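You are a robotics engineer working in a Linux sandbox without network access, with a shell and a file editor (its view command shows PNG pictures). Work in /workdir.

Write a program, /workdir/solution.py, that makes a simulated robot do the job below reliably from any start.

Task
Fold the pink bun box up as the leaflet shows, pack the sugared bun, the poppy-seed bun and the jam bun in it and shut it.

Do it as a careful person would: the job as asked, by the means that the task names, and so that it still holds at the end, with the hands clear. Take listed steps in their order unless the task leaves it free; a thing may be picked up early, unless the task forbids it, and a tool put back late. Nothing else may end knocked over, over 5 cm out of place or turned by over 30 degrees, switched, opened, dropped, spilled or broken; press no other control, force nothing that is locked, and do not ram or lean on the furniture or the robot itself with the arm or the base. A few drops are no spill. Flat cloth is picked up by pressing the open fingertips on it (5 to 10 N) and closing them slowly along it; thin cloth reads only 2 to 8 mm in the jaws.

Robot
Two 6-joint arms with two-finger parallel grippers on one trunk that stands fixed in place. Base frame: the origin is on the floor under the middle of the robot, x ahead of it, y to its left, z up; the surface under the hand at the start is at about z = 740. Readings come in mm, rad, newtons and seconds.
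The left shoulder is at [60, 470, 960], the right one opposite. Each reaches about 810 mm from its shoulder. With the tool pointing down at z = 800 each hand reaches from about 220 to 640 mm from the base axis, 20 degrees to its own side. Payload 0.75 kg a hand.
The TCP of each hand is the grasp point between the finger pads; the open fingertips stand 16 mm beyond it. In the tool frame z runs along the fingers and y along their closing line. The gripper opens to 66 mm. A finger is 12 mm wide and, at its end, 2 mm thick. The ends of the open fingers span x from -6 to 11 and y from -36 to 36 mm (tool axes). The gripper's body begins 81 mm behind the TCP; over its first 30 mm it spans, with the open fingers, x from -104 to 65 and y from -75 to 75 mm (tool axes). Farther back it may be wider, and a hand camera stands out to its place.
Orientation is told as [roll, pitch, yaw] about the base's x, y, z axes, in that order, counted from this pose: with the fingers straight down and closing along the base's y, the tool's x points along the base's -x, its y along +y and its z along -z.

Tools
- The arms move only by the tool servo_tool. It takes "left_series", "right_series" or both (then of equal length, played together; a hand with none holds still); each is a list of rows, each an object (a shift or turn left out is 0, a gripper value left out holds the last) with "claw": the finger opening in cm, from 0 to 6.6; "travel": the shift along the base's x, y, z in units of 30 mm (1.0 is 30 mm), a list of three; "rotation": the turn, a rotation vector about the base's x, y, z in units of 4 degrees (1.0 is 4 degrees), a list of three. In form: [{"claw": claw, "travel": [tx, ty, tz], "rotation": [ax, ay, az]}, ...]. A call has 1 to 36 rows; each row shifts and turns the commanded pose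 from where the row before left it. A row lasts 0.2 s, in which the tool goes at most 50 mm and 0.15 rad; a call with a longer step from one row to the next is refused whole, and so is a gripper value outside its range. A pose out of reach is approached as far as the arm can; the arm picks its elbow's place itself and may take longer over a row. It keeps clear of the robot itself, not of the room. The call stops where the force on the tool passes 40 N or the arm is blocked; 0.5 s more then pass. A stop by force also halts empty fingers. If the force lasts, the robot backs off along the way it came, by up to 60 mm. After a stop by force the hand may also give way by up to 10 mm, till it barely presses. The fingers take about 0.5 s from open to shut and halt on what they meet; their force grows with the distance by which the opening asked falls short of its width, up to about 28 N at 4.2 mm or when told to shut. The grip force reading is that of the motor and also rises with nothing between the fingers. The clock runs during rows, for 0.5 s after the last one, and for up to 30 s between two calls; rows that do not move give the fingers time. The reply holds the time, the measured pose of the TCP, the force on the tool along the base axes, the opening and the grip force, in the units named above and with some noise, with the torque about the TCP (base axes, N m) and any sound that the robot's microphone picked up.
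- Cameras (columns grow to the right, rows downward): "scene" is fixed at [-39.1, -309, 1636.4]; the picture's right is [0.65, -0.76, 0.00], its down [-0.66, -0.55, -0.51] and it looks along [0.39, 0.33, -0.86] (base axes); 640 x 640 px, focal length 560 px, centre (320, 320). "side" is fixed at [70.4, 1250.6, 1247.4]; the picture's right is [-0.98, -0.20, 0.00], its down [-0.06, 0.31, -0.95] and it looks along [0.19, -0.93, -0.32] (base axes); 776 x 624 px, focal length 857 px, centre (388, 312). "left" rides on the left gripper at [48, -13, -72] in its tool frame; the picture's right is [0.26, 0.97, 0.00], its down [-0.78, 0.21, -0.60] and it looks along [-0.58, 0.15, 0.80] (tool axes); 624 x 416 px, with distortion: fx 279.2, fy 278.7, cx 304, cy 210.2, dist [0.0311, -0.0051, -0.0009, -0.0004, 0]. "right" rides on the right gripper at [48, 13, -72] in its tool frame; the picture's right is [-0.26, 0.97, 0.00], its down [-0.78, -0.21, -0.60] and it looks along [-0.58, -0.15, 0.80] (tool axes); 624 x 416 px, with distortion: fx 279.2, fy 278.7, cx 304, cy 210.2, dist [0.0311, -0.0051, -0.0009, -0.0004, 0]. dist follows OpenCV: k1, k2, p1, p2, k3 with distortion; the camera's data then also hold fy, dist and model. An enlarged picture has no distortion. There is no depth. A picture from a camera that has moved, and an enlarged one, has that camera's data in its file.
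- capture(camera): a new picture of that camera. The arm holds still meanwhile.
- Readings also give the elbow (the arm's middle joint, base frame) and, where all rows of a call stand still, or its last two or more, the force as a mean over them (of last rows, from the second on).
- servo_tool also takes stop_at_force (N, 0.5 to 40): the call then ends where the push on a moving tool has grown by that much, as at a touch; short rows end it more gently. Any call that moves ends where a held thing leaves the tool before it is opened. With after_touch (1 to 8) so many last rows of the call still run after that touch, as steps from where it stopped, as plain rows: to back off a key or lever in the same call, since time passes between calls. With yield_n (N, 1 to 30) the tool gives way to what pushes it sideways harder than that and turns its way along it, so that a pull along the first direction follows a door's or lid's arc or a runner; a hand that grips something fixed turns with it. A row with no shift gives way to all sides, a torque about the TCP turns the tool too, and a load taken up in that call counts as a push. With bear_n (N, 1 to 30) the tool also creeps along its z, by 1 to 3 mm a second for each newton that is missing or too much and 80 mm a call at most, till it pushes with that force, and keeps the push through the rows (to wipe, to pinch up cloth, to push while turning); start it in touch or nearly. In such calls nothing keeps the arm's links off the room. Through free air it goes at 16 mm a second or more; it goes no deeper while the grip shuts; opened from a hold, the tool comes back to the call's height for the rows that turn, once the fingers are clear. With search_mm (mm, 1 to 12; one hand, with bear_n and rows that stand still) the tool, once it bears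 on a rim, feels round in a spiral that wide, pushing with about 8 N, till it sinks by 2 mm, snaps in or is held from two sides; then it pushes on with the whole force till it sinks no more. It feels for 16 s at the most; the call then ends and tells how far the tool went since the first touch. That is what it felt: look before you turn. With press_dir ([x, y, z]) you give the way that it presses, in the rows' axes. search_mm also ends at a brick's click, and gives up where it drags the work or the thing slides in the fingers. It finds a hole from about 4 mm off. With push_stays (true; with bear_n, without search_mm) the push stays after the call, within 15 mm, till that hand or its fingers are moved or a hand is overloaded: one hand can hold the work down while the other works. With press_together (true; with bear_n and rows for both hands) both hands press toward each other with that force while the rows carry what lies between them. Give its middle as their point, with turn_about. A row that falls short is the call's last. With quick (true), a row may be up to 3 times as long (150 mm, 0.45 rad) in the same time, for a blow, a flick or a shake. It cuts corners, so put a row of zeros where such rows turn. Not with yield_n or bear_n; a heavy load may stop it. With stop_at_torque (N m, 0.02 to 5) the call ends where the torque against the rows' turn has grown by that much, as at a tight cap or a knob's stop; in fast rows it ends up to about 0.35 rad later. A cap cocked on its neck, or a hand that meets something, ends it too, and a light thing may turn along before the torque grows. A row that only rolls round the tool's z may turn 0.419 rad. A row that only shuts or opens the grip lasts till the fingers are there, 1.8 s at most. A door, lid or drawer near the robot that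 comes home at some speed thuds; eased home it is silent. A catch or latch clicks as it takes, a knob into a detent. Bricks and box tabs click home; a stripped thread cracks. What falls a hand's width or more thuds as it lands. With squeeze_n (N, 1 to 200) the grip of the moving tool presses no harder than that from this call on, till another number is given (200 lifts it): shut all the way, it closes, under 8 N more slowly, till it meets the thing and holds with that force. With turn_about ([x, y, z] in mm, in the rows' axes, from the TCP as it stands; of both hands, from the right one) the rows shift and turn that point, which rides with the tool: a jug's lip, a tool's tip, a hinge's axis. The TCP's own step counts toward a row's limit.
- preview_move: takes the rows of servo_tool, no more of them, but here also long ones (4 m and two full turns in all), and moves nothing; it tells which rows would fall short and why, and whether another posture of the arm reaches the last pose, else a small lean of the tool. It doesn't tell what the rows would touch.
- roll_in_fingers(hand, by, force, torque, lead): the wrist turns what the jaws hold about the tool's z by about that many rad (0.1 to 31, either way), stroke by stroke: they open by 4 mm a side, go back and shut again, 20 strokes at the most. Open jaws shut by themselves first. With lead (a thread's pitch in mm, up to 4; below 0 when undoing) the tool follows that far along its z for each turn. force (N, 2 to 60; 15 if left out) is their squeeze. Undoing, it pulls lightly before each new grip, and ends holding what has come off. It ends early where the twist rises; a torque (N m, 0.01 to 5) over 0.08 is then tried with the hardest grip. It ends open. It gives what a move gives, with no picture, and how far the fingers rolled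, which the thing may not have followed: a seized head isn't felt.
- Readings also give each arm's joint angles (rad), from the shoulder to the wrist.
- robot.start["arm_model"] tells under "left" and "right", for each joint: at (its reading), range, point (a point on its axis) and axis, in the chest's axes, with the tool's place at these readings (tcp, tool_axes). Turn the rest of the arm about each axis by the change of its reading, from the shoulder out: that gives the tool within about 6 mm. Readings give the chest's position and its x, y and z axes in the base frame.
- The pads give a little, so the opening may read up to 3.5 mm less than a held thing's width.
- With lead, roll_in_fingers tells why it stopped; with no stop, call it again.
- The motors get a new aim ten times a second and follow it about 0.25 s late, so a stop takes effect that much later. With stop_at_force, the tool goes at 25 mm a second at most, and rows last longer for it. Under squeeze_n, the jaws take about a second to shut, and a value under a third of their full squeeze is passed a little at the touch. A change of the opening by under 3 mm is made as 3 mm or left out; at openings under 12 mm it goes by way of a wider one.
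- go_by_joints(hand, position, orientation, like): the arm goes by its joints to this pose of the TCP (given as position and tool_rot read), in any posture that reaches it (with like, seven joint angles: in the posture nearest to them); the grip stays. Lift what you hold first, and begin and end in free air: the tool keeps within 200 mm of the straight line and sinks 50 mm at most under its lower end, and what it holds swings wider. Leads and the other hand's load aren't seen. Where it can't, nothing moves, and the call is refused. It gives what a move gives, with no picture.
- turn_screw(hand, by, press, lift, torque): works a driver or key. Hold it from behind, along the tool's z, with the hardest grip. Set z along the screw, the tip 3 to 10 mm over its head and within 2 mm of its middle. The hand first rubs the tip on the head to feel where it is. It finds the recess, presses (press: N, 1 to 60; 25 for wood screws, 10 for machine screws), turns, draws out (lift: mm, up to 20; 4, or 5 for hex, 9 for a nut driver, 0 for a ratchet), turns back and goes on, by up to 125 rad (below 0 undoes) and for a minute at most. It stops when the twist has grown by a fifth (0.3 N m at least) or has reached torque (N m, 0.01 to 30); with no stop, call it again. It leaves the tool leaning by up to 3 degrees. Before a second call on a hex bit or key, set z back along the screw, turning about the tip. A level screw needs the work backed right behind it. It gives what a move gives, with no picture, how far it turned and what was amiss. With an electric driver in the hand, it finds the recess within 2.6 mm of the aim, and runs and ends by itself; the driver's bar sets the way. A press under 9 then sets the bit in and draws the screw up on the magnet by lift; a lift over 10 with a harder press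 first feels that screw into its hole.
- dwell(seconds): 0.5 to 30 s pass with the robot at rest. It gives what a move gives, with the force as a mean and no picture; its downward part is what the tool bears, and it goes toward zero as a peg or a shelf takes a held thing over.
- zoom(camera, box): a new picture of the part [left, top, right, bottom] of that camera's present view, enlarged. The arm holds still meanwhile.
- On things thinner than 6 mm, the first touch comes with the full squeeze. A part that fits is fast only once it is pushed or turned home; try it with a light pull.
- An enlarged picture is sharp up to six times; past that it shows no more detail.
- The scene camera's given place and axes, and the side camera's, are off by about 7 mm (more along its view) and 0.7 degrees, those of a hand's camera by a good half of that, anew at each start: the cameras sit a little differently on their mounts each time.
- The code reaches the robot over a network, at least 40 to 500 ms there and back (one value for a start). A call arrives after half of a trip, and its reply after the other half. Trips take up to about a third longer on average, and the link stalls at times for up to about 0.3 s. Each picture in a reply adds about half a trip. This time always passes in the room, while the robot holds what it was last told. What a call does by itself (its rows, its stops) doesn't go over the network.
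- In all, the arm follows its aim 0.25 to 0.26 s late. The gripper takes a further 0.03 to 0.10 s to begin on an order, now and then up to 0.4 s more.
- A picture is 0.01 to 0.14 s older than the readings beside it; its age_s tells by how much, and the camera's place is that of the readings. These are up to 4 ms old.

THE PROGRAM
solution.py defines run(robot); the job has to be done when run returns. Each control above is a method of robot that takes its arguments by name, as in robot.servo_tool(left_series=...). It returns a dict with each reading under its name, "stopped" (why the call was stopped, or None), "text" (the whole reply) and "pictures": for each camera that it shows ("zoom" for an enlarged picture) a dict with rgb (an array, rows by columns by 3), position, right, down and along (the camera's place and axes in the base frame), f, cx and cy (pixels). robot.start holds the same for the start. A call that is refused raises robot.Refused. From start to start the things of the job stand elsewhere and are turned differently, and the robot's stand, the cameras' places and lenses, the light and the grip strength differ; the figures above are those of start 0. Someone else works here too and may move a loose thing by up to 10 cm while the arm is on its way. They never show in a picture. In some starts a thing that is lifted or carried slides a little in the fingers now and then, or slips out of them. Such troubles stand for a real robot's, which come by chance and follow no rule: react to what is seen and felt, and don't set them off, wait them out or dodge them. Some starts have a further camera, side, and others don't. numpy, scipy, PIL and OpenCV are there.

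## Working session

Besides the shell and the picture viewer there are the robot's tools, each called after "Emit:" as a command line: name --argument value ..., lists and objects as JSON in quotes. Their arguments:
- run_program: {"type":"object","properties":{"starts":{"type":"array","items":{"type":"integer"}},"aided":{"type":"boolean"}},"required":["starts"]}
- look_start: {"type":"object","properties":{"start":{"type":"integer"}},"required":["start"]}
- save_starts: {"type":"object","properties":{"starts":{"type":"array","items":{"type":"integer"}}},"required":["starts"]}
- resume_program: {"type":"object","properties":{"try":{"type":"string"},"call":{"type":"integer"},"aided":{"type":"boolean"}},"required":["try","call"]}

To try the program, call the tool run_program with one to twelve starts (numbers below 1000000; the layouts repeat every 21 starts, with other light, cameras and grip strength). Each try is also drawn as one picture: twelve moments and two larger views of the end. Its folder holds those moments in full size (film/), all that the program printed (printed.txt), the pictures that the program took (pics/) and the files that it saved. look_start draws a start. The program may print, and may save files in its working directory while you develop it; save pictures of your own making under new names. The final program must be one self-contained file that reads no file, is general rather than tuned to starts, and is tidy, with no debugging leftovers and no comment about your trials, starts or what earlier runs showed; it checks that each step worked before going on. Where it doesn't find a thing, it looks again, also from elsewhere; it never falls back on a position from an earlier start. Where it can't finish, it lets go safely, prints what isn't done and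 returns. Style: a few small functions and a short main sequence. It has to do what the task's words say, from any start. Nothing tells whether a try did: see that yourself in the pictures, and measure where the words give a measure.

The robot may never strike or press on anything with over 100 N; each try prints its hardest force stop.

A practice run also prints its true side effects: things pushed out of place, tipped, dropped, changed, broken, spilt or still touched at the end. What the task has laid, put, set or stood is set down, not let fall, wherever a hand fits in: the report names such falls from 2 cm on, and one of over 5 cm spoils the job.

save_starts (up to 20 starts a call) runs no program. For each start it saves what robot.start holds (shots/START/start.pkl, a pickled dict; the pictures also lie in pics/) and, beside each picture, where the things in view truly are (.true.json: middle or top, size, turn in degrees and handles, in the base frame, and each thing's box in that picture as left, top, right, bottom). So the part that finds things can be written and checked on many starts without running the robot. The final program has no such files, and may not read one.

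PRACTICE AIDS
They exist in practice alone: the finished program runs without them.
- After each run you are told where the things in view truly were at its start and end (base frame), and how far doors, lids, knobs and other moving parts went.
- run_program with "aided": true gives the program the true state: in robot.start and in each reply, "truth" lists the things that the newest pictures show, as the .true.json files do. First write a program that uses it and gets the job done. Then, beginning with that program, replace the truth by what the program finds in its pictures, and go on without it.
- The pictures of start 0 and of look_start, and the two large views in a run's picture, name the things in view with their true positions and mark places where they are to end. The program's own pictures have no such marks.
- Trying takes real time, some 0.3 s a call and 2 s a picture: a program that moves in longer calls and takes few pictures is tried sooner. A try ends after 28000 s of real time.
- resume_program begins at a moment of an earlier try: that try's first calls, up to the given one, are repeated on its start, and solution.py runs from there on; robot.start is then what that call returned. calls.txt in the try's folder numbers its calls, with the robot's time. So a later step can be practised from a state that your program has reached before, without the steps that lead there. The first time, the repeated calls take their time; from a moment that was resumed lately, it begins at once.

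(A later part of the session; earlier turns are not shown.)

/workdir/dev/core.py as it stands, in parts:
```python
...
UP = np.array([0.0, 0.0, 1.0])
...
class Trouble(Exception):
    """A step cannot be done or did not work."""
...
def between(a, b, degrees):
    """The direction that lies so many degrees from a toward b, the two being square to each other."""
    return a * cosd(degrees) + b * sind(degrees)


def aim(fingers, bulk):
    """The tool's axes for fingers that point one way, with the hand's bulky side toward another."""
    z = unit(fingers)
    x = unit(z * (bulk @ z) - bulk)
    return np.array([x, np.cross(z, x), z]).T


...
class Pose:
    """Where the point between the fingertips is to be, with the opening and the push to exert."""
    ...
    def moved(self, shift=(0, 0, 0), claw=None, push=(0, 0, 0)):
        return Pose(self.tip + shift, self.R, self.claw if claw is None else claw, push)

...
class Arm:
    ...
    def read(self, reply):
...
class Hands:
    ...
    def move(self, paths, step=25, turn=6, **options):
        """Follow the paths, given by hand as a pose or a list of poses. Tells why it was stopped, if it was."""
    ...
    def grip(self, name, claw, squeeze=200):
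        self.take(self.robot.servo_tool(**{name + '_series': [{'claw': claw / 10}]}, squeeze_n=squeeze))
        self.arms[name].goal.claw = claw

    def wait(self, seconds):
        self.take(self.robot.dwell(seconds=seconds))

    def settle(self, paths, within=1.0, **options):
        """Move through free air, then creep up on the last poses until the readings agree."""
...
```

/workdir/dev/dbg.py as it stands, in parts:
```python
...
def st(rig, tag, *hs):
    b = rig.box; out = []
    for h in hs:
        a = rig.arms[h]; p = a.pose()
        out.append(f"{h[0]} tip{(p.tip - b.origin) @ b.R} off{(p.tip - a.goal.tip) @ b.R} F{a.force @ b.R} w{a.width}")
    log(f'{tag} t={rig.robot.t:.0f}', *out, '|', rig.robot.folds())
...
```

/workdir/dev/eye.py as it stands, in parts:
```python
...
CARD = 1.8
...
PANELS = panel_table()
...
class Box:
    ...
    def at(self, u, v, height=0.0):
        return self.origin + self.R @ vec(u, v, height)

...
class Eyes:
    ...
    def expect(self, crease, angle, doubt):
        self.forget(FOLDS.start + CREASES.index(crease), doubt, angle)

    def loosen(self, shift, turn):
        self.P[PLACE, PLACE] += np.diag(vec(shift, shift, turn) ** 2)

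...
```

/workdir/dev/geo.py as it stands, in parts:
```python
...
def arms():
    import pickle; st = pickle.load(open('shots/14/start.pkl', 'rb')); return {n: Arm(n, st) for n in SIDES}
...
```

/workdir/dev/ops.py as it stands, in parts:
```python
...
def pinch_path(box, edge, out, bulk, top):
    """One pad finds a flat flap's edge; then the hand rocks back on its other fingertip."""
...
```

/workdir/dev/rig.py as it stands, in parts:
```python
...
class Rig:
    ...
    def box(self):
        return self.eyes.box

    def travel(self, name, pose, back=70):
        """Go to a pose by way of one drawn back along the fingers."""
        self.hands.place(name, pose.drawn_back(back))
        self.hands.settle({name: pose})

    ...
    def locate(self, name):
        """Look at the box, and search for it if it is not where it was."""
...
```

```bash
cd /workdir && cat dev/rig.py && cat dev/ops.py && cat dev/dbg.py && cat dev/s5.py && cat mk.sh last.sh
```

```text
# ---------------------------------------------------------------- moving about the box

OTHER = {'left': 'right', 'right': 'left'}


class Rig:
    """The hands and the eyes, with the moves that all steps share."""

    def __init__(self, robot):
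        self.robot, self.hands = robot, Hands(robot)
        self.arms, self.move, self.eyes = self.hands.arms, self.hands.move, Eyes(self.hands)

    @property
    def box(self):
        return self.eyes.box

    def travel(self, name, pose, back=70):
        """Go to a pose by way of one drawn back along the fingers."""
        self.hands.place(name, pose.drawn_back(back))
        self.hands.settle({name: pose})

    def retreat(self, name, back=80):
        goal = self.arms[name].goal
        self.move({name: [goal.drawn_back(3), goal.drawn_back(back)]})

    def park(self, name):
        self.hands.place(name, Pose(vec(270, 400 * SIDES[name], 1020), DOWNWARD))

    def first_in_reach(self, name, paths):
        """The first of the paths that the arm can follow."""
        for index, path in enumerate(paths):
            if self.arms[name].reaches([path[0].drawn_back(70)] + path):
                return index
        raise Trouble(f'the {name} hand cannot reach its work')

    def look(self, name):
        picture = self.eyes.shoot(name)
        found = self.eyes.track(picture)
        dbg_look(self, picture, found)
        return found

    def locate(self, name):
        """Look at the box, and search for it if it is not where it was."""
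        if self.look(name):
            return
        pictures = [self.eyes.shoot(name), self.eyes.shoot('scene')]
        self.eyes.search(pictures, 112, 40)
        if not self.eyes.track(pictures[0]):
            raise Trouble('the box is not to be seen')

    def pressing(self, name, box, u, v):
        """The pose in which a hand presses on the flat card, leaning to its own side."""
        inward = -SIDES[name] * box.v
        return Pose(box.at(u, v, CARD + 2.7), aim(between(-UP, inward, 33), inward), 14)

    def hold(self, name, u=22, v=84, push=18):
        pose = self.pressing(name, self.box, u, v * SIDES[name])
        self.travel(name, pose.moved(UP * 6))
        self.move({name: pose.moved(push=-UP * push)}, step=3)

    def drag(self, place, push=7):
        """Slide the box to a place with a hand on either end."""
        start, spots = self.box, {}
        for name, s in SIDES.items():
            options = [(30, v * s) for v in (84, 135, 200, 0)]
            paths = [[self.pressing(name, box, *spot) for box in (start, Box(place, start.angles))] for spot in options]
            spots[name] = options[self.first_in_reach(name, paths)]
            self.travel(name, self.pressing(name, start, *spots[name]).moved(UP * 6))

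        def poses(where, height, force):
            return {name: self.pressing(name, Box(where, start.angles), *spot).moved(UP * height, push=-UP * force)
                    for name, spot in spots.items()}

        def line():
            left, right = (arm.pose().tip for arm in self.arms.values())
            return (left + right) / 2, np.degrees(np.arctan2(*(left - right)[1::-1]))

        self.move(poses(start.place, 0, push), step=3)
        (middle, heading), reached, target = line(), start.place, vec(*place)
        for _ in range(3):
            way = [poses(reached + (target - reached) * k / 6, 0, push) for k in range(1, 7)]
            self.move({name: [step[name] for step in way] for name in spots}, step=8, turn=2)
            now, turn = line()[0], line()[1] - heading
            reached = np.r_[(now + about(UP, turn) @ (start.origin - middle))[:2], start.place[2] + turn]
            log('drag', reached, self.robot.folds())
            if (np.abs(place - reached) < (5, 5, 2)).all():
                break
            target = target + (place - reached)
        self.move(poses(reached, 8, 0))
        self.move({name: pose.drawn_back(90) for name, pose in poses(reached, 8, 0).items()})
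        self.eyes.forget(PLACE, vec(6, 6, 3), reached)
        for name in SIDES:
            self.locate(name)


def survey(rig):
    """Find the blank, and look at it from several sides with each hand to learn where the hands truly are."""
    eyes = rig.eyes
    pictures = [Picture(rig.robot.start['pictures'][name], name, rig.arms.get(name)) for name in ('left', 'right', 'scene')]
    for picture in pictures[:2]:
        eyes.find_fingers(picture, 66)
    eyes.x[PLACE] = 380, 150, 0
    eyes.search(pictures, 256, 64)
    for picture in pictures:
        eyes.track(picture)
    rig.park('right')
    for name, arm in rig.arms.items():
        for u, v, height, swing, lean in ((-90, 0, 170, -25, 10), (-40, 90, 110, -60, 0), (-60, -60, 90, 3, 25),
                                          (-110, 20, 60, -25, 0), (60, 40, 130, -35, -15)):
            spot = rig.box.at(u, v * arm.side, height)
            out = unit((spot - arm.shoulder) * [1, 1, 0])
            views = [[Pose(spot - out * back, about(np.cross(out, UP), lean + min(back / 4, 20))
                           @ about(UP, swing * arm.side) @ DOWNWARD, 66)] for back in range(0, 400, 20)]
            rig.move({name: views[rig.first_in_reach(name, views)]}, step=45, turn=8)
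            rig.look(name)
        rig.park(name)


# ---------------------------------------------------------------- folding

def pinch_path(box, edge, out, bulk, top):
    """One pad finds a flat flap's edge; then the hand rocks back on its other fingertip."""
    out, bulk = box.R @ out, box.R @ bulk

    def tilted(angle):
        return between(out, UP, angle) * 33, aim(between(-UP, out, angle), bulk)

    def finding(angle, gap, height=0, down=0, inward=0):
        half, R = tilted(angle)
        return Pose(box.at(*edge, height) + out * gap - half, R, 66, -UP * down - out * inward)

    def rocking(angle):
        half, R = tilted(angle)
        return Pose(box.at(*edge, CARD) - out * 67 + half, R, 59, -UP * 22)

    return ([finding(-4, 4, 12), finding(-4, 4, 5), finding(-4, 3, 0, 3), finding(-4, -1, 0, 3, 2), finding(-1.5, -1, 0, 3, 1),
             finding(-1, -1, 0, 22)], [rocking(angle) for angle in np.linspace(2, top, 6)])


def pinch_up(rig, name, crease, edge, bulk, top):
    """Raise a flap's edge off the table."""
    out = PANELS[crease][2]
    rig.travel(name, pinch_path(rig.box, edge, out, bulk, top)[0][0])
    rig.locate(name)
    find, rock = pinch_path(rig.box, edge, out, bulk, top)
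    rig.hands.settle({name: find[1]})
    rig.move({name: find[2:]}, step=2)
    rig.hands.grip(name, 59, 11); st(rig, 'squeezed', name)
    rig.move({name: rock}, turn=4); st(rig, 'rocked', name)
    rig.hands.wait(2)
    rig.hands.grip(name, 66)
    rig.move({name: [rock[-1].moved(UP * 8 + rig.box.R @ out * 8, 66), Pose(find[0].tip + UP * 50, find[0].R)]})
    rig.eyes.expect(crease, top * 0.55 - 4, 5)
    rig.eyes.loosen(4, 2)
    rig.locate(name); st(rig, 'free', name)


def sweep_path(box, crease, edge, bulk, leans, pitch):
    """One pad takes a flap's raised edge along and lays the flap over."""
    _, at, out, _ = PANELS[crease]
    length, start = (vec(*edge, 0) - at) @ out, box.angles[crease]
    hinge, out, bulk = box.at(*(edge - out[:2] * length), CARD / 2), box.R @ out, box.R @ bulk
    below = min((length * sind(start) - 0.5) / sind(84 - leans[0]), 0.3 * length)

    def pad(angle, gap=0, press=0, height=0):
        lean = np.interp(angle, (50, 178), leans)
        R = aim(between(between(-UP, -out, lean), bulk, pitch), bulk)
        outer, along = R[:, 1] * np.sign(R[:, 1] @ out), between(out, UP, angle)
        depth = np.interp(angle, (50 - leans[0], 80 - leans[0], 178), (below, 0.3 * length, 0.42 * length))
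        point = hinge + along * length - between(out, UP, max(angle, 84 - lean)) * depth + out * gap
        point[2] = max(point[2], TABLE + 4.9 * abs(R[2, 0]) + 2.3 * abs(outer[2]) + CARD * 2 * angle / 180) + height
        claw = np.interp(angle, (90, 140), (66, 36))
        return Pose(point - outer * claw / 2, R, claw, -along * press)

    return [pad(start, 7, 0, 10), pad(start, 6)] + [pad(a, 0, np.interp(a, (40, 70), (3, 0))) for a in np.linspace(start, 178, 14)]


def sweep_over(rig, name, crease, edge, bulk, hold=1):
    options = (((2, 2), 0), ((2, 30), 0), ((14, 30), 0), ((14, 30), 20), ((20, 45), 22), ((28, 48), 30))
    if crease != 'front':
        options = options[2:]
    choice = options[rig.first_in_reach(name, [sweep_path(rig.box, crease, edge, bulk, *option) for option in options])]
    rig.travel(name, sweep_path(rig.box, crease, edge, bulk, *choice)[0])
    rig.locate(name)
    path = sweep_path(rig.box, crease, edge, bulk, *choice); log(choice)
    rig.hands.settle({name: path[1]})
    steps(rig, name, path[2:], step=8)
    rig.hands.wait(hold)
    rig.move({name: [pose.moved(UP * 3) for pose in path[:6:-1]] + [path[6].moved(UP * 50)]}, step=15)
    rig.eyes.expect(crease, 90, 8)
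    rig.eyes.loosen(2, 1)
    rig.look(name); st(rig, 'done', name)


def straddle(leading, trailing, R):
    """The pose with one pad at a point, and the other so far from it along the closing line (a vector)."""
    return Pose(leading + trailing / 2, R, np.linalg.norm(trailing))


def roll_path(hinge, out, inward, fingers, bulk, radius):
    """One finger sweeps a standing flap round its crease while the other backs the panel that bears it."""
    R = aim(fingers, bulk)
    path = []
    for angle in (-45, -20, 10, 40, 70, 100, 125, 145, 160, 172, 176):
        point = between(out, inward, angle) * radius
        behind = np.interp(angle, (100, 160, 176), (14, 4, 1))
        path.append(straddle(hinge + point, -inward * max(point @ inward + behind, 2), R))
    return path


def roll_ear(rig, side):
    def paths():
        box = rig.box
        out, inward = box.v * SIDES[side], box.turns[NAMES.index('front')][:, 2]
        hinge = box.on('front', -53.5 - 28, 103.5 * SIDES[side])
        return [roll_path(hinge, out, inward, between(-between(-box.u, UP, box.angles['front']), -out, lean), -out, 29)
                for lean in (20, 30, 38)]

    choice = rig.first_in_reach(side, paths())
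    rig.travel(side, paths()[choice][0].drawn_back(45))
    rig.locate(side)
    path = paths()[choice]; log(choice)
    rig.hands.settle({side: path[0]})
    steps(rig, side, path[1:], step=10)
    rig.hands.wait(3)
    rig.move({side: [path[-1].moved(rig.box.u * 20, 66), path[-1].moved(rig.box.u * 20 + UP * 60, 66)]})
    rig.eyes.expect(f'{side} front ear', 92, 8)
    rig.eyes.loosen(2, 1)
    rig.look(side); st(rig, 'done', side)


def crank_path(box):
    """The jaws hold the left back ear and carry it round the back wall's crease."""
    def pose(angle, press):
        point = box.folded({'back': angle, 'left back ear': 90}).on('left back ear', 53.5 + 18, 103.5 + 34)
        return Pose(point, aim(between(-UP, box.u, 4 + angle / 9), -box.u), 0, -UP * press)

    return [pose(angle, np.interp(angle, (0, 20, 91), (3, 6, 10))) for angle in np.linspace(0, 91, 9)]


def crank(rig):
    rig.travel('left', crank_path(rig.box)[0].moved(UP * 30, 40))
    rig.locate('left')
    path = crank_path(rig.box)
    rig.hands.settle({'left': path[0].moved(claw=30)})
    rig.hands.grip('left', 0, 14); st(rig, 'gripped', 'left')
    steps(rig, 'left', path, step=6)
    rig.eyes.expect('back', 90, 4)
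    rig.eyes.expect('lid', -3, 6)
    rig.eyes.loosen(3, 2)


# How a side wall is rolled: the leading fingertip (outward from the crease, height), lean, pitch and opening.
WALL_ROLL = [(132, 14, 42, 5, 2), (131, 3.5, 42, 5, 2), (119, 4, 42, 5, 2), (106, 23, 42, 12, 2), (84, 52, 42, 22, 2),
             (37, 82, 42, 32, 25), (-12, 81, 40, 35, 55), (-40, 65, 35, 35, 52), (-40, 43, 20, 35, 44),
             (-27, 24, 8, 35, 28.5), (-14, 16, 2, 35, 15)]


def wall_path(box, side):
    out, path = box.v * SIDES[side], []
    for far, height, lean, pitch, claw in WALL_ROLL:
        R = aim(between(between(-UP, -out, lean), box.u, pitch), box.u)
        path.append(straddle(box.at(8, 105.7 * SIDES[side], height) + out * far, between(out, -UP, lean) * claw, R))
    return path


def roll_wall(rig, side):
    rig.travel(side, wall_path(rig.box, side)[0])
    rig.locate(side)
    path = wall_path(rig.box, side)
    rig.hands.settle({side: path[1]})
    steps(rig, side, path[2:], step=8, turn=4)
    rig.move({side: path[-1].moved(rig.box.v * SIDES[side] * 4, 6)}); st(rig, 'pinch', side)
    rig.hands.grip(side, 0); st(rig, 'shut', side)


# ---------------------------------------------------------------- dev only
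import pickle, time
from PIL import Image
np.set_printoptions(precision=1, suppress=True, linewidth=220)
LOG = open('log.txt', 'w')
def log(*a): print(*a, file=LOG, flush=True)
QUIET = ('.png', 'stops so far', 'stopped in row', 'taken', 'joints allow', 'of its own')
SHORT = {'front wall': 'front', 'back wall': 'back', 'tuck flap': 'tuck'}
class Spy:
    """Wraps the robot, keeps the truth."""
    def __init__(s, robot):
        s._r = robot; s.start = robot.start; s.Refused = robot.Refused; s.truth = {}; s.n = 0; s.calls = 0; s.t = 0; s.fresh = []; s.note(robot.start)
    def note(s, r):
        s.t = r.get('time', s.t)
        if 'truth' in r: s.fresh = []
        for t in r.get('truth', []):
            k = t['name'].replace('pink bun box', '').strip() or 'box'
            k = SHORT.get(k, k).replace('outer wall', 'outer').replace('wall top', 'top').replace('inner wall', 'inner').replace('lid wing', 'wing')
            s.truth[k] = t; s.fresh.append(k)
        for l in r.get('text', '').split('\n'):
            if l.strip() and not l.startswith(('left_', 'right_', 'time', 'chest', 'truth', '[', '{')) and not any(w in l for w in QUIET): log('  TEXT', s.t, l[:300])
        if r.get('stopped'): log('  STOP', s.t, str(r['stopped'])[:150])
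        if 'left_position' in r: s.last = r
        return r
    def __getattr__(s, k):
        def f(**kw):
            s.calls += 1
            return s.note(getattr(s._r, k)(**kw))
        return f
    def folds(s):
        b = s.truth.get('box')
        if not b: return ''
        ab = lambda k: ''.join(w[0] for w in k.split()) if ' ' in k else k
        return f"{b['centre']} {b['yaw'] + 90:.0f} t{b['tilt']} " + ' '.join(f"{ab(k)}{'' if k in s.fresh else '?'}={s.truth[k]['now']:.0f}" for k in CREASES if k in s.truth and abs(s.truth[k]['now']) > 0.6)
    def save(s, name, rgb):
        s.n += 1; Image.fromarray(rgb).save(f'v{s.n:02d}_{name}.png')
    def snap(s, name, p=None, half=200, cam='side'):
        c = s.start['pictures'].get(cam) if 'pictures' in s.start else None
        if c is None:
            if not hasattr(s, '_' + cam) or callable(getattr(s, '_' + cam)): s.__dict__['_' + cam] = s.capture(camera=cam)['pictures'][cam]
            c = s.__dict__['_' + cam]
        d = np.array(p) - c['position']; z = d @ c['along']; k = half * c['f'] / z; Hh, W = c['rgb'].shape[:2]
        u, v = c['cx'] + c['f'] * (d @ c['right']) / z, c['cy'] + c['f'] * (d @ c['down']) / z
        b = [int(max(0, u - k)), int(max(0, v - k * .75)), int(min(W, u + k)), int(min(Hh, v + k * .75))]
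        s.save(name, s.zoom(camera=cam, box=b)['pictures']['zoom']['rgb'])
def overlay(E, pic):
    im = pic.rgb.copy(); box = E.box; view = E.view(pic)
    for i, (_, _, _, o) in enumerate(PANELS.values()):
        P = box.points(np.full(len(o), i), np.c_[o, np.zeros(len(o))])
        if ((P - view[0]) @ view[1][:, 2]).min() > 20: cv2.polylines(im, [np.round(pic.project(P, view) * 8).astype(np.int32)], True, (0, 255, 255), 1, cv2.LINE_AA, 3)
    return im
def st(rig, tag, *hs):
    b = rig.box; out = []
    for h in hs:
        a = rig.arms[h]; p = a.pose()
        out.append(f"{h[0]} tip{(p.tip - b.origin) @ b.R} off{(p.tip - a.goal.tip) @ b.R} F{a.force @ b.R} w{a.width}")
    log(f'{tag} t={rig.robot.t:.0f}', *out, '|', rig.robot.folds())
SAVE_LOOKS = [False]
def ab(k): return ''.join(w[0] for w in k.split()) if ' ' in k else k
def dbg_look(rig, pic, found):
    if not found or SAVE_LOOKS[0]:
        b = rig.box
        log('   look', pic.camera, found, rig.eyes.good, '/', rig.eyes.shown, b.place, ' '.join(f'{ab(k)}={a:.0f}' for k, a in b.angles.items() if abs(a) > 1.5))
        if not found or SAVE_LOOKS[0] > 1: rig.robot.save('look', overlay(rig.eyes, pic))
FINE = [False]
def steps(rig, name, path, snaps=(), **kw):
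    if not FINE[0]:
        stop = rig.move({name: path}, **kw); st(rig, 'path', name); return stop
    rig.robot.capture(camera='side')
    for i, p in enumerate(path):
        stop = rig.move({name: p}, **kw); st(rig, f' {i}', name)
        if i in snaps or (FINE[0] is not True and i in FINE[0]): rig.robot.snap(f'p{i}', p.tip + UP * 20, 120)
        if stop: return stop
def checkpoint(rig, name):
    rig.hands.take(rig.robot.dwell(seconds=0.5))
    state = dict(name=name, calls=rig.robot.calls, eyes={k: v for k, v in vars(rig.eyes).items() if k not in ('hands', 'robot')}, truth=rig.robot.truth,
                 rig={k: v for k, v in vars(rig).items() if k not in ('hands', 'robot', 'arms', 'move', 'eyes')},
                 arms={n: {**vars(a), 'goal': vars(a.goal)} for n, a in rig.arms.items()})
    pickle.dump(state, open(f'ck_{name}.pkl', 'wb')); log('CHECKPOINT', name, rig.robot.calls)
def stages(robot, steps, until=None):
    import base64, traceback
    robot = Spy(robot); rig = Rig(robot); names = [n for n, _ in steps]; first = 0
    if RESUME:
        state = pickle.loads(base64.b64decode(RESUME)); first = names.index(state['name']) + 1
        vars(rig.eyes).update(state['eyes']); vars(rig).update(state['rig']); robot.calls = state['calls']; robot.truth = state['truth']
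        for n, a in rig.arms.items(): vars(a).update(state['arms'][n]); a.goal = Pose(**a.goal)
    try:
        for n, f in steps[first:]:
            log('==', n); f(rig); checkpoint(rig, n)
            if n == until: break
    except Exception:
        log(traceback.format_exc()[-700:])
        try: robot.snap('fail', rig.box.at(0, 0, 70), 260)
        except Exception: pass
    return rig
RESUME = None

X, Y = vec(1, 0, 0), vec(0, 1, 0)
def s_survey(rig):
    survey(rig)
    for _ in range(2):
        if abs(rig.box.place[2]) > 4 or abs(rig.box.place[1] - Y0) > 10: rig.drag(vec(345, Y0, 0)); st(rig, 'dragged', 'left')
    rig.park('right')
def s_pinch(rig):
    SAVE_LOOKS[0] = 1
    pinch_up(rig, 'left', 'left inner', (0, 231), X, 35)
    pinch_up(rig, 'left', 'left back ear', (79, 151.8), X, 38)
    pinch_up(rig, 'left', 'right back ear', (79, -151.8), X, 38)
    pinch_up(rig, 'left', 'right inner', (0, -231), X, 35)
    pinch_up(rig, 'left', 'front', (-114.7, 22), Y, 28)
def s_front(rig):
    rig.hold('right', 26, 76, 26)
    sweep_over(rig, 'left', 'front', (-114.7, 22), Y)
    rig.robot.snap('front', rig.box.at(0, 0, 60), 200)
def s_left(rig):
    sweep_over(rig, 'left', 'left back ear', (79, 151.8), X)
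    roll_ear(rig, 'left')
    rig.robot.snap('left', rig.box.at(0, 0, 60), 200)
Y0 = 190
STEPS = [('survey', s_survey), ('pinch', s_pinch), ('front', s_front), ('left', s_left)]
def run(robot):
    stages(robot, STEPS)
#!/bin/bash
# mk.sh experiment.py [run-folder checkpoint]
cat dev/core.py dev/eye.py dev/rig.py dev/ops.py dev/dbg.py $1 > solution.py
if [ -n "$2" ]; then python3 - "$2" "$3" <<'P'
import sys,base64,glob,re
d=glob.glob(f'runs/{sys.argv[1]}*')[0];b=open(f'{d}/ck_{sys.argv[2]}.pkl','rb').read()
open('solution.py','a').write(f"\nRESUME = {base64.b64encode(b)!r}\n")
print(d,[l for l in open(d+'/log.txt') if l.startswith(f'CHECKPOINT {sys.argv[2]} ')])
P
fi
python3 -m py_compile solution.py
#!/bin/bash
d=$(ls -d runs/* | sort | tail -1); echo $d; cat $d/log.txt; tail -n 12 $d/printed.txt | cut -c1-300
ls $d/v*.png >/dev/null 2>&1 && python3 mont.py "$@" $d/v*.png
```

```bash
cd /workdir && cat dev/s6.py && cat dev/geo.py dev/off.py && ls pics runs
```

```text
X, Y = vec(1, 0, 0), vec(0, 1, 0)
def trial(rig, name, crease, edge, bulk, tilt, first):
    o = PANELS[crease][2]; arm = rig.arms[name]
    def tilted(angle):
        out = rig.box.R @ o
        return between(out, UP, angle) * 33, aim(between(-UP, out, angle), rig.box.R @ bulk), out
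    def finding(angle, gap, height=0, down=0, inward=0):
        half, R, out = tilted(angle)
        return Pose(rig.box.at(*edge, height) + out * gap - half, R, 66, -UP * down - out * inward)
    def rocking(angle):
        half, R, out = tilted(angle)
        return Pose(rig.box.at(*edge, CARD) - out * 67 + half, R, 52, -UP * 22)
    def tips():
        p = arm.pose(); out = rig.box.R @ o; y = p.R[:, 1] * np.sign(p.R[:, 1] @ out) * arm.width / 2
        tq = np.array(rig.robot.last[name + '_ft_torque']) @ np.cross(out, UP)
        return f"o{(p.tip + y)[2] - TABLE:.2f} i{(p.tip - y)[2] - TABLE:.2f} tq{tq:.2f} w{arm.width}"
    if first: rig.travel(name, finding(-4, 4, 12))
    else: rig.hands.settle({name: finding(-4, 4, 12)})
    rig.eyes.loosen(3, 1); rig.locate(name); L = []
    rig.hands.settle({name: finding(-4.5, 4, 5)})
    rig.move({name: [finding(-4.5, 3, 0, 3), finding(-4.5, -1, 0, 3, 2)]}, step=2); L.append(tips())
    rig.move({name: [finding(tilt, -1, 0, 3, 1), finding(tilt, -1, 0, 22)]}, step=2); L.append(tips())
    rig.hands.grip(name, 52, 6); L.append(f'w{arm.width}')
    rig.move({name: [rocking(a) for a in np.arange(tilt + .5, 3, .5)]}); L.append(tips())
    rig.move({name: rocking(6)}, squeeze_n=12); rig.robot.capture(camera=name)
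    L.append(f"w{arm.width} -> {rig.robot.truth[crease]['now']}{'' if crease in rig.robot.fresh else '?'}")
    log(crease, tilt, ' | '.join(L))
    rig.hands.grip(name, 66)
    rig.move({name: rocking(6).moved(UP * 10, 66)})
def s_t(rig):
    for crease, edge, bulk in (('right back ear', (79, -151.8), X), ('left inner', (0, 231), X), ('front', (-114.7, 22), Y)):
        for k, tilt in enumerate((-3.5, -2.8, -2.1, -1.4, -0.7)):
            trial(rig, 'left', crease, edge, bulk, tilt, k == 0)
        rig.retreat('left', 50)
def run(robot):
    stages(robot, [('survey', 0), ('t', s_t)])
"""Offline clearance tool."""
from scipy.spatial import ConvexHull
def hand_parts(w, side):
    P = {}
    for s, n in ((1, 'f+'), (-1, 'f-')):
        pts = []
        for d, x0, x1, y0, y1 in ((0, -4.9, 4.9, 0, 2.3), (50, -23, 15, 4.9, 24), (66, -34, 24, 6.5, 26.5)):
            pts += [(x, s * (w / 2 + y), -d) for x in (x0, x1) for y in (y0, y1)]
        P[n] = pts
        P['c' + n[1]] = [(x, s * (w / 2 + y), -d) for x in (-32, 22) for y in (7, 27) for d in (66, 87)]
    B = lambda x, y, d: [(a, b, -c) for a in x for b in y for c in d]
    P['rail'] = B((-32, 22), (-78, 78), (86, 115)); P['cam'] = B((33, 57), (-13 * side - 13, -13 * side + 13), (82, 107))
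    P['motor'] = B((-50, 8), (-24, 24), (100, 150)); P['brk'] = B((-80, -45), (-15, 15), (120, 150))
    P['d405'] = [(x, y, -d) for x, d in ((-116, 108), (-80, 128), (-96, 156), (-135, 138)) for y in (-26, 26)]
    P['wrist'] = B((-48, 20), (-32, 32), (150, 240))
    return {k: np.array(v, float) for k, v in P.items()}
def surface(pts, n=5):
    h = ConvexHull(pts); out = []
    for t in pts[h.simplices]:
        out += [(t[0] * i + t[1] * j + t[2] * (n - i - j)) / n for i in range(n + 1) for j in range(n + 1 - i)]
    return np.array(out)
_g = np.mgrid[-290:290:3, -290:290:3].reshape(2, -1).T
_fine = outline_samples(1.5)
CLOUD_PANEL = np.concatenate([np.full(MASKS[i][_g[:, 1] + 300, _g[:, 0] + 300].sum(), i) for i in range(len(PANELS))] + [_fine[0]])
CLOUD = np.vstack([np.c_[_g, _g[:, 0] * 0][MASKS[i][_g[:, 1] + 300, _g[:, 0] + 300]] for i in range(len(PANELS))] + [_fine[1]]).astype(float)
def short(k): return ''.join(w[0] for w in k.split()) if ' ' in k else k
def gaps(pose, box, side=1, limit=6, other=None, skip=()):
    out = {}; C = (box.points(CLOUD_PANEL, CLOUD) - pose.tip) @ pose.R
    if other is not None: O = (np.vstack([surface(p) for p in hand_parts(other.claw, -side).values()]) @ other.R.T + other.tip - pose.tip) @ pose.R
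    for n, pts in hand_parts(pose.claw, side).items():
        eq = ConvexHull(pts).equations; d = (C @ eq[:, :3].T + eq[:, 3]).max(1) - 0.9
        for i in np.unique(CLOUD_PANEL[d < limit]): out[f'{n}/{short(NAMES[i])}'] = d[CLOUD_PANEL == i].min()
        W = pts @ pose.R.T + pose.tip
        if W[:, 2].min() - TABLE < limit: out[n + '/table'] = W[:, 2].min() - TABLE
        S = surface(pts) @ pose.R.T + pose.tip; g = np.maximum(S[:, 0] - 152, S[:, 2] - 882).min()
        if g < limit + 10: out[n + '/STAND'] = g
        if other is not None:
            g = (O @ eq[:, :3].T + eq[:, 3]).max(1).min()
            if g < limit + 20: out[n + '/HAND'] = g
    return {k: round(float(v)) for k, v in out.items() if not any(k.startswith(s) for s in skip)}
def draw(items, out='pics/a.png', views=((200, 25), (270, 5)), size=330, k=0.75):
    cols = []
    for box, poses in items:
        col = []
        for az, el in views:
            f = -vec(cosd(az) * cosd(el), sind(az) * cosd(el), sind(el)); r = unit(np.cross(f, UP)); dn = np.cross(f, r)
            c = box.at(0, 0, 70) * .5 + poses[0][0].tip * .5 + UP * 20; polys = []
            for i, (_, _, _, o) in enumerate(PANELS.values()): polys.append((box.points(np.full(len(o), i), np.c_[o, o[:, 0] * 0]), (230, 150, 170)))
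            for pose, side in poses:
                for pts in hand_parts(pose.claw, side).values():
                    W = pts @ pose.R.T + pose.tip
                    polys += [(W[t], (110, 110, 120)) for t in ConvexHull(pts).simplices]
            im = np.full((size, size, 3), 255, np.uint8); Z = np.full((size, size), 1e9); yy, xx = np.mgrid[:size, :size]
            for P, colr in polys:
                q = np.c_[(P - c) @ r * k + size / 2, (P - c) @ dn * k + size / 2]; z = (P - c) @ f
                m = cv2.fillPoly(np.zeros((size, size), np.uint8), [np.round(q).astype(np.int32)], 1) > 0
                co = np.linalg.lstsq(np.c_[q, np.ones(len(q))], z, rcond=None)[0]; zz = np.clip(co[0] * xx + co[1] * yy + co[2], z.min(), z.max()); m &= zz < Z
                nrm = np.linalg.svd(P - P.mean(0))[2][2]; Z[m] = zz[m]; im[m] = np.array(colr) * (.55 + .45 * abs(nrm @ unit(vec(.3, .5, .8))))
            col.append(im)
        cols.append(np.vstack(col))
    cv2.imwrite(out, np.hstack(cols)[..., ::-1])
class Fake:
    start = {}
def arms():
    import pickle; st = pickle.load(open('shots/14/start.pkl', 'rb')); return {n: Arm(n, st) for n in SIDES}
def reach(arm, poses):
    q = vec(0, 0, 1.5, 0, 1.5, 0); out = []
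    for p in poses:
        try: q = arm.joints_for(p, q); out.append(np.degrees(q).round().astype(int)[2:].tolist())
        except Trouble as e: out.append('far' if 'reach' in str(e) else 'joint')
    return out
for f in ('core','eye','rig','ops','geo'): exec(open(f'/workdir/dev/{f}.py').read())
np.set_printoptions(precision=1, suppress=True, linewidth=220)
A=arms();flat=dict.fromkeys(CREASES,0)
pics:
a.png
all.png
b.png
leaf.png

runs:
002_start0
003_start0
004_start14
005_start14
006_start14
007_start13
007_start14
007_start7
008_start0
009_start14
010_start14
011_start14
012_start14
013_start14
014_start14
015_start14
016_start14
017_start14
018_start10
019_start10
020_start10
021_start10
022_start10
023_start10
024_start10
```

View /workdir/start0/pics/000_scene.png

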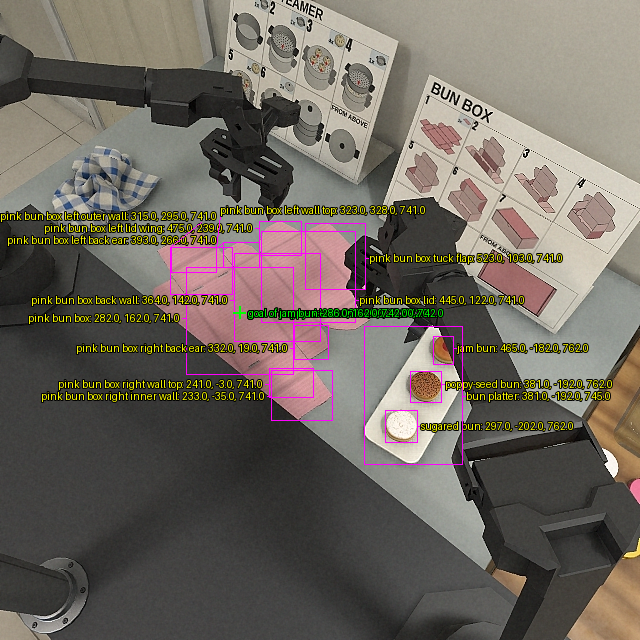

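View /workdir/pics/leaf.png

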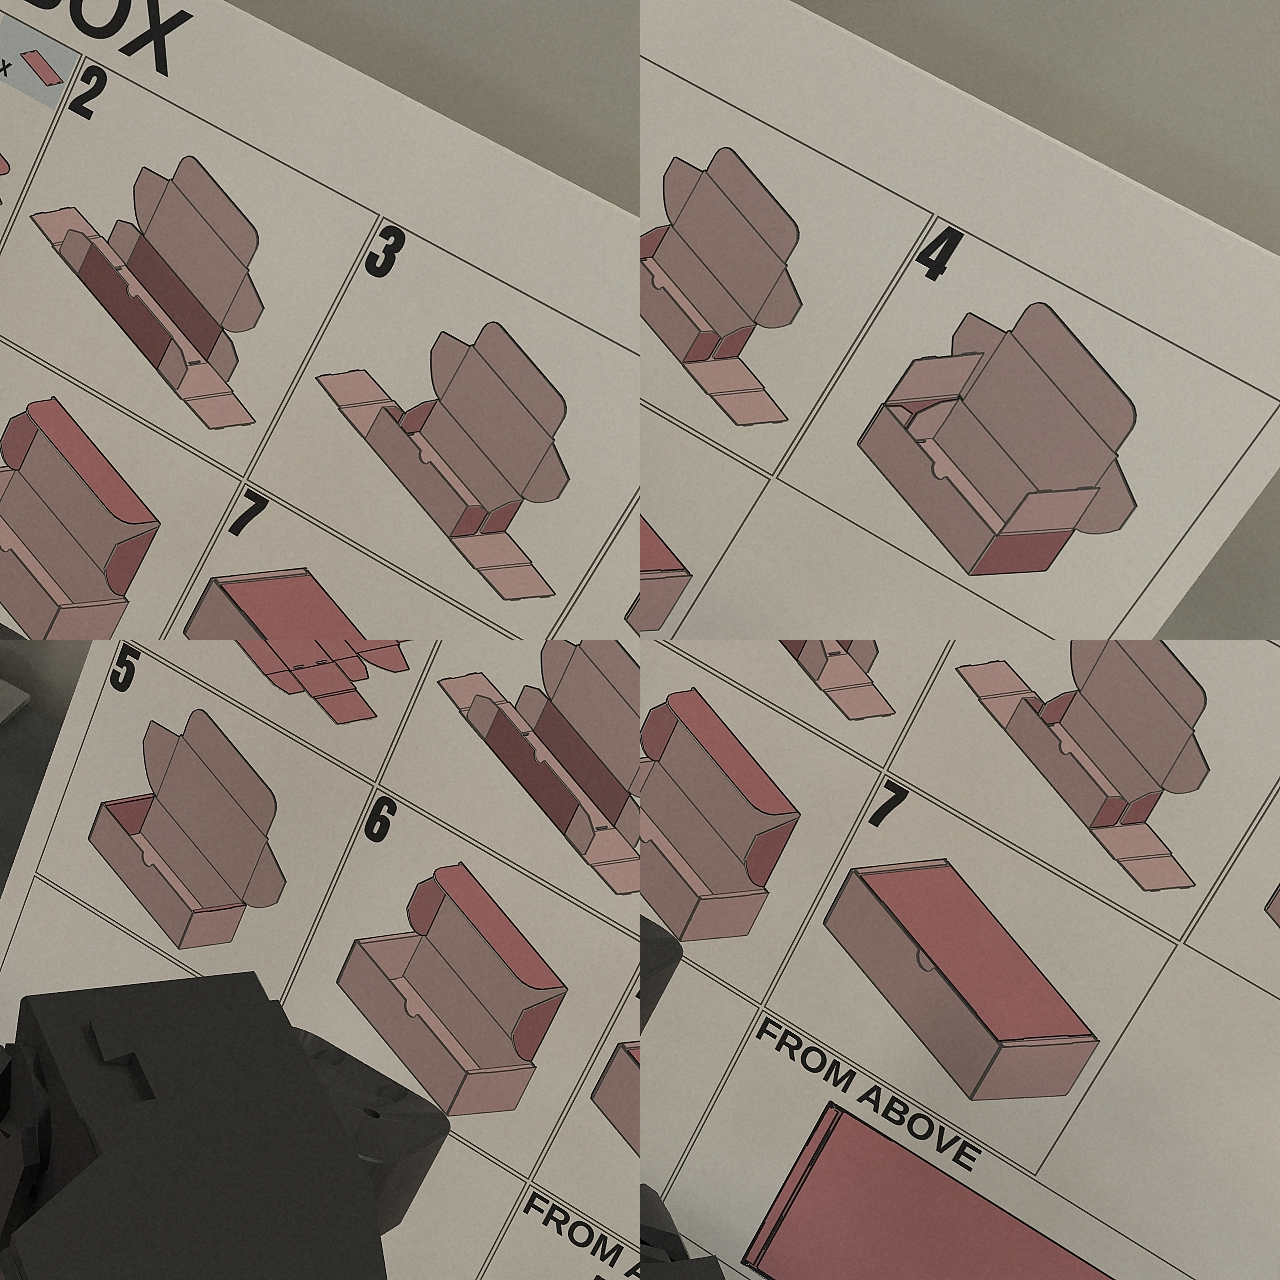

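```bash
cd /workdir && cat runs/024_start10/log.txt | cut -c1-260; python3 - <<'E'
import json,glob
for s in range(20):
    T={}
    for f in glob.glob(f'shots/{s}/pics/*.true.json'):
        d=json.load(open(f))
        for t in (d if isinstance(d,list) else d.get('things',d)): T[t['name']]=t
    b=T['pink bun box']; p=T.get('bun platter')
    print(s,b['centre'][:2],round(b['yaw']+90), 'platter',p['centre'][:2],p['yaw'], len(glob.glob(f'shots/{s}/pics/*.png')))
print(json.dumps(T['pink bun box'])); print(json.dumps(T['pink bun box left inner wall']));print(json.dumps(T['pink bun box lid'])); print([k for k in T])
E
```

```text
== t
right back ear -3.5 o0.46 i6.08 tq0.16 w66.0 | o0.37 i3.85 tq0.72 w65.2 | w52.6 | o4.63 i2.26 tq-0.33 w52.0 | w52.0 -> 8.3
right back ear -2.8 o0.44 i5.26 tq0.07 w66.0 | o0.37 i2.64 tq0.68 w66.0 | w59.6 | o4.86 i2.16 tq-0.60 w59.2 | w59.0 -> 9.4
right back ear -2.1 o0.49 i5.76 tq0.18 w66.0 | o0.52 i2.45 tq0.62 w66.0 | w61.2 | o5.35 i2.27 tq-0.59 w60.8 | w60.4 -> 9.5
right back ear -1.4 o0.68 i6.16 tq0.09 w66.0 | o0.76 i2.42 tq-0.50 w66.0 | w64.4 | o4.73 i2.37 tq-0.61 w64.0 | w63.8 -> 9.3
right back ear -0.7 o0.75 i5.90 tq0.18 w66.0 | o1.62 i2.31 tq-0.60 w66.0 | w65.6 | o5.15 i2.23 tq-0.61 w65.6 | w65.2 -> 9.7
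left inner -3.5 o0.38 i5.39 tq0.39 w66.0 | o0.19 i3.95 tq0.76 w66.0 | w54.0 | o3.94 i1.69 tq-0.30 w51.6 | w51.2 -> 0.8
left inner -2.8 o0.22 i5.18 tq0.28 w66.0 | o-0.05 i2.89 tq0.79 w66.0 | w55.2 | o4.44 i1.94 tq-0.40 w50.8 | w50.8 -> 1.0
   look left False 22 / 91 [333.6 220.4  -5.7] 
left inner -2.1 o0.39 i5.33 tq0.40 w66.0 | o0.01 i2.47 tq0.66 w66.0 | w60.0 | o4.47 i1.68 tq-0.50 w58.8 | w58.6 -> 8.6
left inner -1.4 o0.10 i5.03 tq0.04 w66.0 | o0.16 i1.62 tq-0.76 w65.6 | w63.8 | o4.36 i1.64 tq-0.74 w63.6 | w63.6 -> 5.5
left inner -0.7 o-0.06 i4.88 tq0.41 w66.0 | o0.96 i1.58 tq-0.74 w65.0 | w62.0 | o4.75 i1.92 tq-0.52 w62.0 | w61.8 -> 6.9
  TEXT 358.1 left hand out of reach, approached as far as the arm can: row 1 (row 1: the arm would meet the robot's body; short by 8.0 mm and 0.0 rad)
Traceback (most recent call last):
  File "solution.py", line 976, in stages
    log('==', n); f(rig); checkpoint(rig, n)
                  ~^^^^^
  File "solution.py", line 1017, in s_t
    trial(rig, 'left', crease, edge, bulk, tilt, k == 0)
    ~~~~~^^^^^^^^^^^^^^^^^^^^^^^^^^^^^^^^^^^^^^^^^^^^^^^
  File "solution.py", line 1004, in trial
    rig.hands.settle({name: finding(-4.5, 4, 5)})
    ~~~~~~~~~~~~~~~~^^^^^^^^^^^^^^^^^^^^^^^^^^^^^
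  File "solution.py", line 275, in settle
    stopped = self.move(paths, **options)
  File "solution.py", line 258, in move
    raise Trouble('an arm cannot go where it has to')
<run_path>.Trouble: an arm cannot go where it has to

0 [282.0, 162.0] -14 platter [381.0, -192.0] -83.0 4
1 [366.0, 112.0] 21 platter [469.0, -197.0] -98.0 4
2 [312.0, 71.0] 27 platter [478.0, -330.0] -157.0 4Traceback (most recent call last):
  File "<stdin>", line 8, in <module>
TypeError: 'NoneType' object is not subscriptable
```

```bash
cd /workdir && python3 - <<'E'
s=open('dev/ops.py').read()
a=s.index('def pinch_path'); b=s.index('def sweep_path')
s=s[:a]+'''def pinch_path(box, edge, out, bulk, tilt, top):
    """One pad finds a flat flap's edge while the other fingertip presses on the card; then the hand rocks back."""
    out, bulk = box.R @ out, box.R @ bulk

    def tilted(angle):
        return between(out, UP, angle) * 33, aim(between(-UP, out, angle), bulk)

    def finding(angle, gap, height=0, down=0, inward=0):
        half, R = tilted(angle)
        return Pose(box.at(*edge, height) + out * gap - half, R, 66, -UP * down - out * inward)

    def rocking(angle):
        half, R = tilted(angle)
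        return Pose(box.at(*edge, CARD) - out * 67 + half, R, 52, -UP * 22)

    return ([finding(-4, 4, 12), finding(-4, 4, 5), finding(-4, 3, 0, 3), finding(-4, -1, 0, 3, 2),
             finding(tilt, -1, 0, 3, 1), finding(tilt, -1, 0, 22)],
            [rocking(angle) for angle in np.arange(tilt + 0.5, 3, 0.5)], [rocking(angle) for angle in np.linspace(6, top, 5)])


def pinch_up(rig, name, crease, edge, bulk, top):
    """Raise a flap's edge off the table."""
    out, arm = PANELS[crease][2], rig.arms[name]
    rig.travel(name, pinch_path(rig.box, edge, out, bulk, 0, top)[0][0])
    for tilt in (-1.2, -0.6, -1.8, -1.2):
        rig.locate(name)
        find, lift, rock = pinch_path(rig.box, edge, out, bulk, tilt, top)
        rig.hands.settle({name: find[1]})
        rig.move({name: find[2:]}, step=2)
        rig.hands.grip(name, 52, 6); st(rig, 'squeezed', name)
        rig.move({name: lift})
        held = arm.width > 56
        if held:
            rig.move({name: rock}, turn=4, squeeze_n=12); st(rig, 'rocked', name)
            rig.hands.wait(2)
        rig.hands.grip(name, 66)
        rig.move({name: [arm.goal.moved(UP * 8 + rig.box.R @ out * 8), find[0].moved(UP * 40)]})
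        rig.eyes.expect(crease, held * (top * 0.55 - 4), 6)
        rig.eyes.loosen(4, 2)
        rig.locate(name); st(rig, 'free', name)
        if rig.box.angles[crease] > 4:
            return
        rig.move({name: find[0]})
    raise Trouble(f'the {crease} does not come up')


'''+s[b:]
open('dev/ops.py','w').write(s)
E
./mk.sh dev/s5.py 023 survey
```

```text
runs/023_start10 ['CHECKPOINT survey 63\n']
```

Emit:
resume_program --try "023_start10" --call 63 --aided true

```text
start 10: the program ran to its end; ended at 335 s after 129 calls; force stops 1, the hardest at 40 N; side effects: bb box is still touched; picture: runs/025_start10/film.png
truly, at the start (base frame, mm): pink bun box middle [320.0, 189.0, 741.0], turned -112.0 degrees; sugared bun middle [425.0, -267.0, 762.0], turned -126.0 degrees; pink bun box inside top [324.0, 188.0, 742.0], turned -112.0 degrees; poppy-seed bun middle [357.0, -216.0, 762.0], turned -57.0 degrees; jam bun middle [289.0, -165.0, 762.0], turned 14.0 degrees; bun platter middle [357.0, -216.0, 745.0], turned 54.0 degrees; pink bun box right inner wall middle [244.0, 1.0, 741.0], turned to 0.0 degrees (shut 90.0, open 0.0); pink bun box right outer wall middle [269.0, 62.0, 741.0], turned to -0.0 degrees (shut 90.0, open 0.0); pink bun box right front ear middle [196.0, 102.0, 741.0], turned to -0.0 degrees (shut 90.0, open 0.0); pink bun box right wall top middle [256.0, 31.0, 741.0], turned to 0.0 degrees (shut 90.0, open 0.0); pink bun box right back ear middle [349.0, 40.0, 741.0], turned to 0.0 degrees (shut 90.0, open 0.0); pink bun box front wall middle [242.0, 221.0, 741.0], turned to 0.0 degrees (shut 90.0, open 0.0); pink bun box right lid wing middle [432.0, 14.0, 741.0], turned to 0.0 degrees (shut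 90.0, open 0.0); pink bun box back wall middle [399.0, 157.0, 741.0], turned to -0.0 degrees (shut 90.0, open 0.0); pink bun box lid middle [476.0, 126.0, 741.0], turned to -0.0 degrees (shut 90.0, open 0.0); pink bun box left front ear middle [291.0, 338.0, 741.0], turned to -0.0 degrees (shut 90.0, open 0.0)
truly, at the end (base frame, mm): pink bun box middle [367.0, 132.0, 741.0], turned -114.0 degrees; sugared bun middle [425.0, -267.0, 762.0], turned -126.0 degrees; pink bun box inside top [370.0, 131.0, 742.0], turned -114.0 degrees; poppy-seed bun middle [357.0, -216.0, 762.0], turned -57.0 degrees; jam bun middle [289.0, -165.0, 762.0], turned 14.0 degrees; pink bun box front wall middle [316.0, 155.0, 772.0], turned to 85.1 degrees (shut 90.0, open 0.0); pink bun box back wall middle [444.0, 97.0, 741.0], turned to -0.0 degrees (shut 90.0, open 0.0); pink bun box left front ear middle [365.0, 272.0, 770.0], turned to -8.5 degrees (shut 90.0, open 0.0); pink bun box right outer wall middle [310.0, 7.0, 741.0], turned to 0.1 degrees (shut 90.0, open 0.0); pink bun box right front ear middle [257.0, 44.0, 770.0], turned to -18.1 degrees (shut 90.0, open 0.0); pink bun box right back ear middle [390.0, -17.0, 744.0], turned to 6.8 degrees (shut 90.0, open 0.0); pink bun box left outer wall middle [423.0, 257.0, 741.0], turned to -0.0 degrees (shut 90.0, open 0.0); pink bun box right wall top middle [296.0, -23.0, 741.0], turned to -0.9 degrees (shut 90.0, open 0.0); pink bun box left back ear middle [493.0, 211.0, 752.0], turned to 28.6 degrees (shut 90.0, open 0.0); pink bun box lid middle [520.0, 63.0, 741.0], turned to 0.0 degrees (shut 90.0, open 0.0); pink bun box left wall top middle [437.0, 287.0, 741.0], turned to 0.6 degrees (shut 90.0, open 0.0)
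truly, parts that move: pink bun box right inner wall turns from 90 (shut) to 0 (open) degrees: 0 at the start, -0.1 to 37.7 on the way, 13.2 at the end; pink bun box right outer wall turns from 90 (shut) to 0 (open) degrees: -0 at the start, -0.1 to 0.4 on the way, 0.1 at the end; pink bun box right front ear turns from 90 (shut) to 0 (open) degrees: -0 at the start, -34.7 to -0 on the way, -18.1 at the end; pink bun box right wall top turns from 90 (shut) to 0 (open) degrees: 0 at the start, -1.6 to 3.2 on the way, -0.9 at the end; pink bun box right back ear turns from 90 (shut) to 0 (open) degrees: 0 at the start, 0 to 6.8 on the way, 6.8 at the end; pink bun box front wall turns from 90 (shut) to 0 (open) degrees: 0 at the start, 0 to 152.1 on the way, 85.1 at the end; pink bun box right lid wing turns from 90 (shut) to 0 (open) degrees: 0 at the start, 0 to 0.4 on the way, 0.4 at the end; pink bun box back wall turns from 90 (shut) to 0 (open) degrees: -0 at the start, -0.2 to 0.1 on the way, -0 at the end
```

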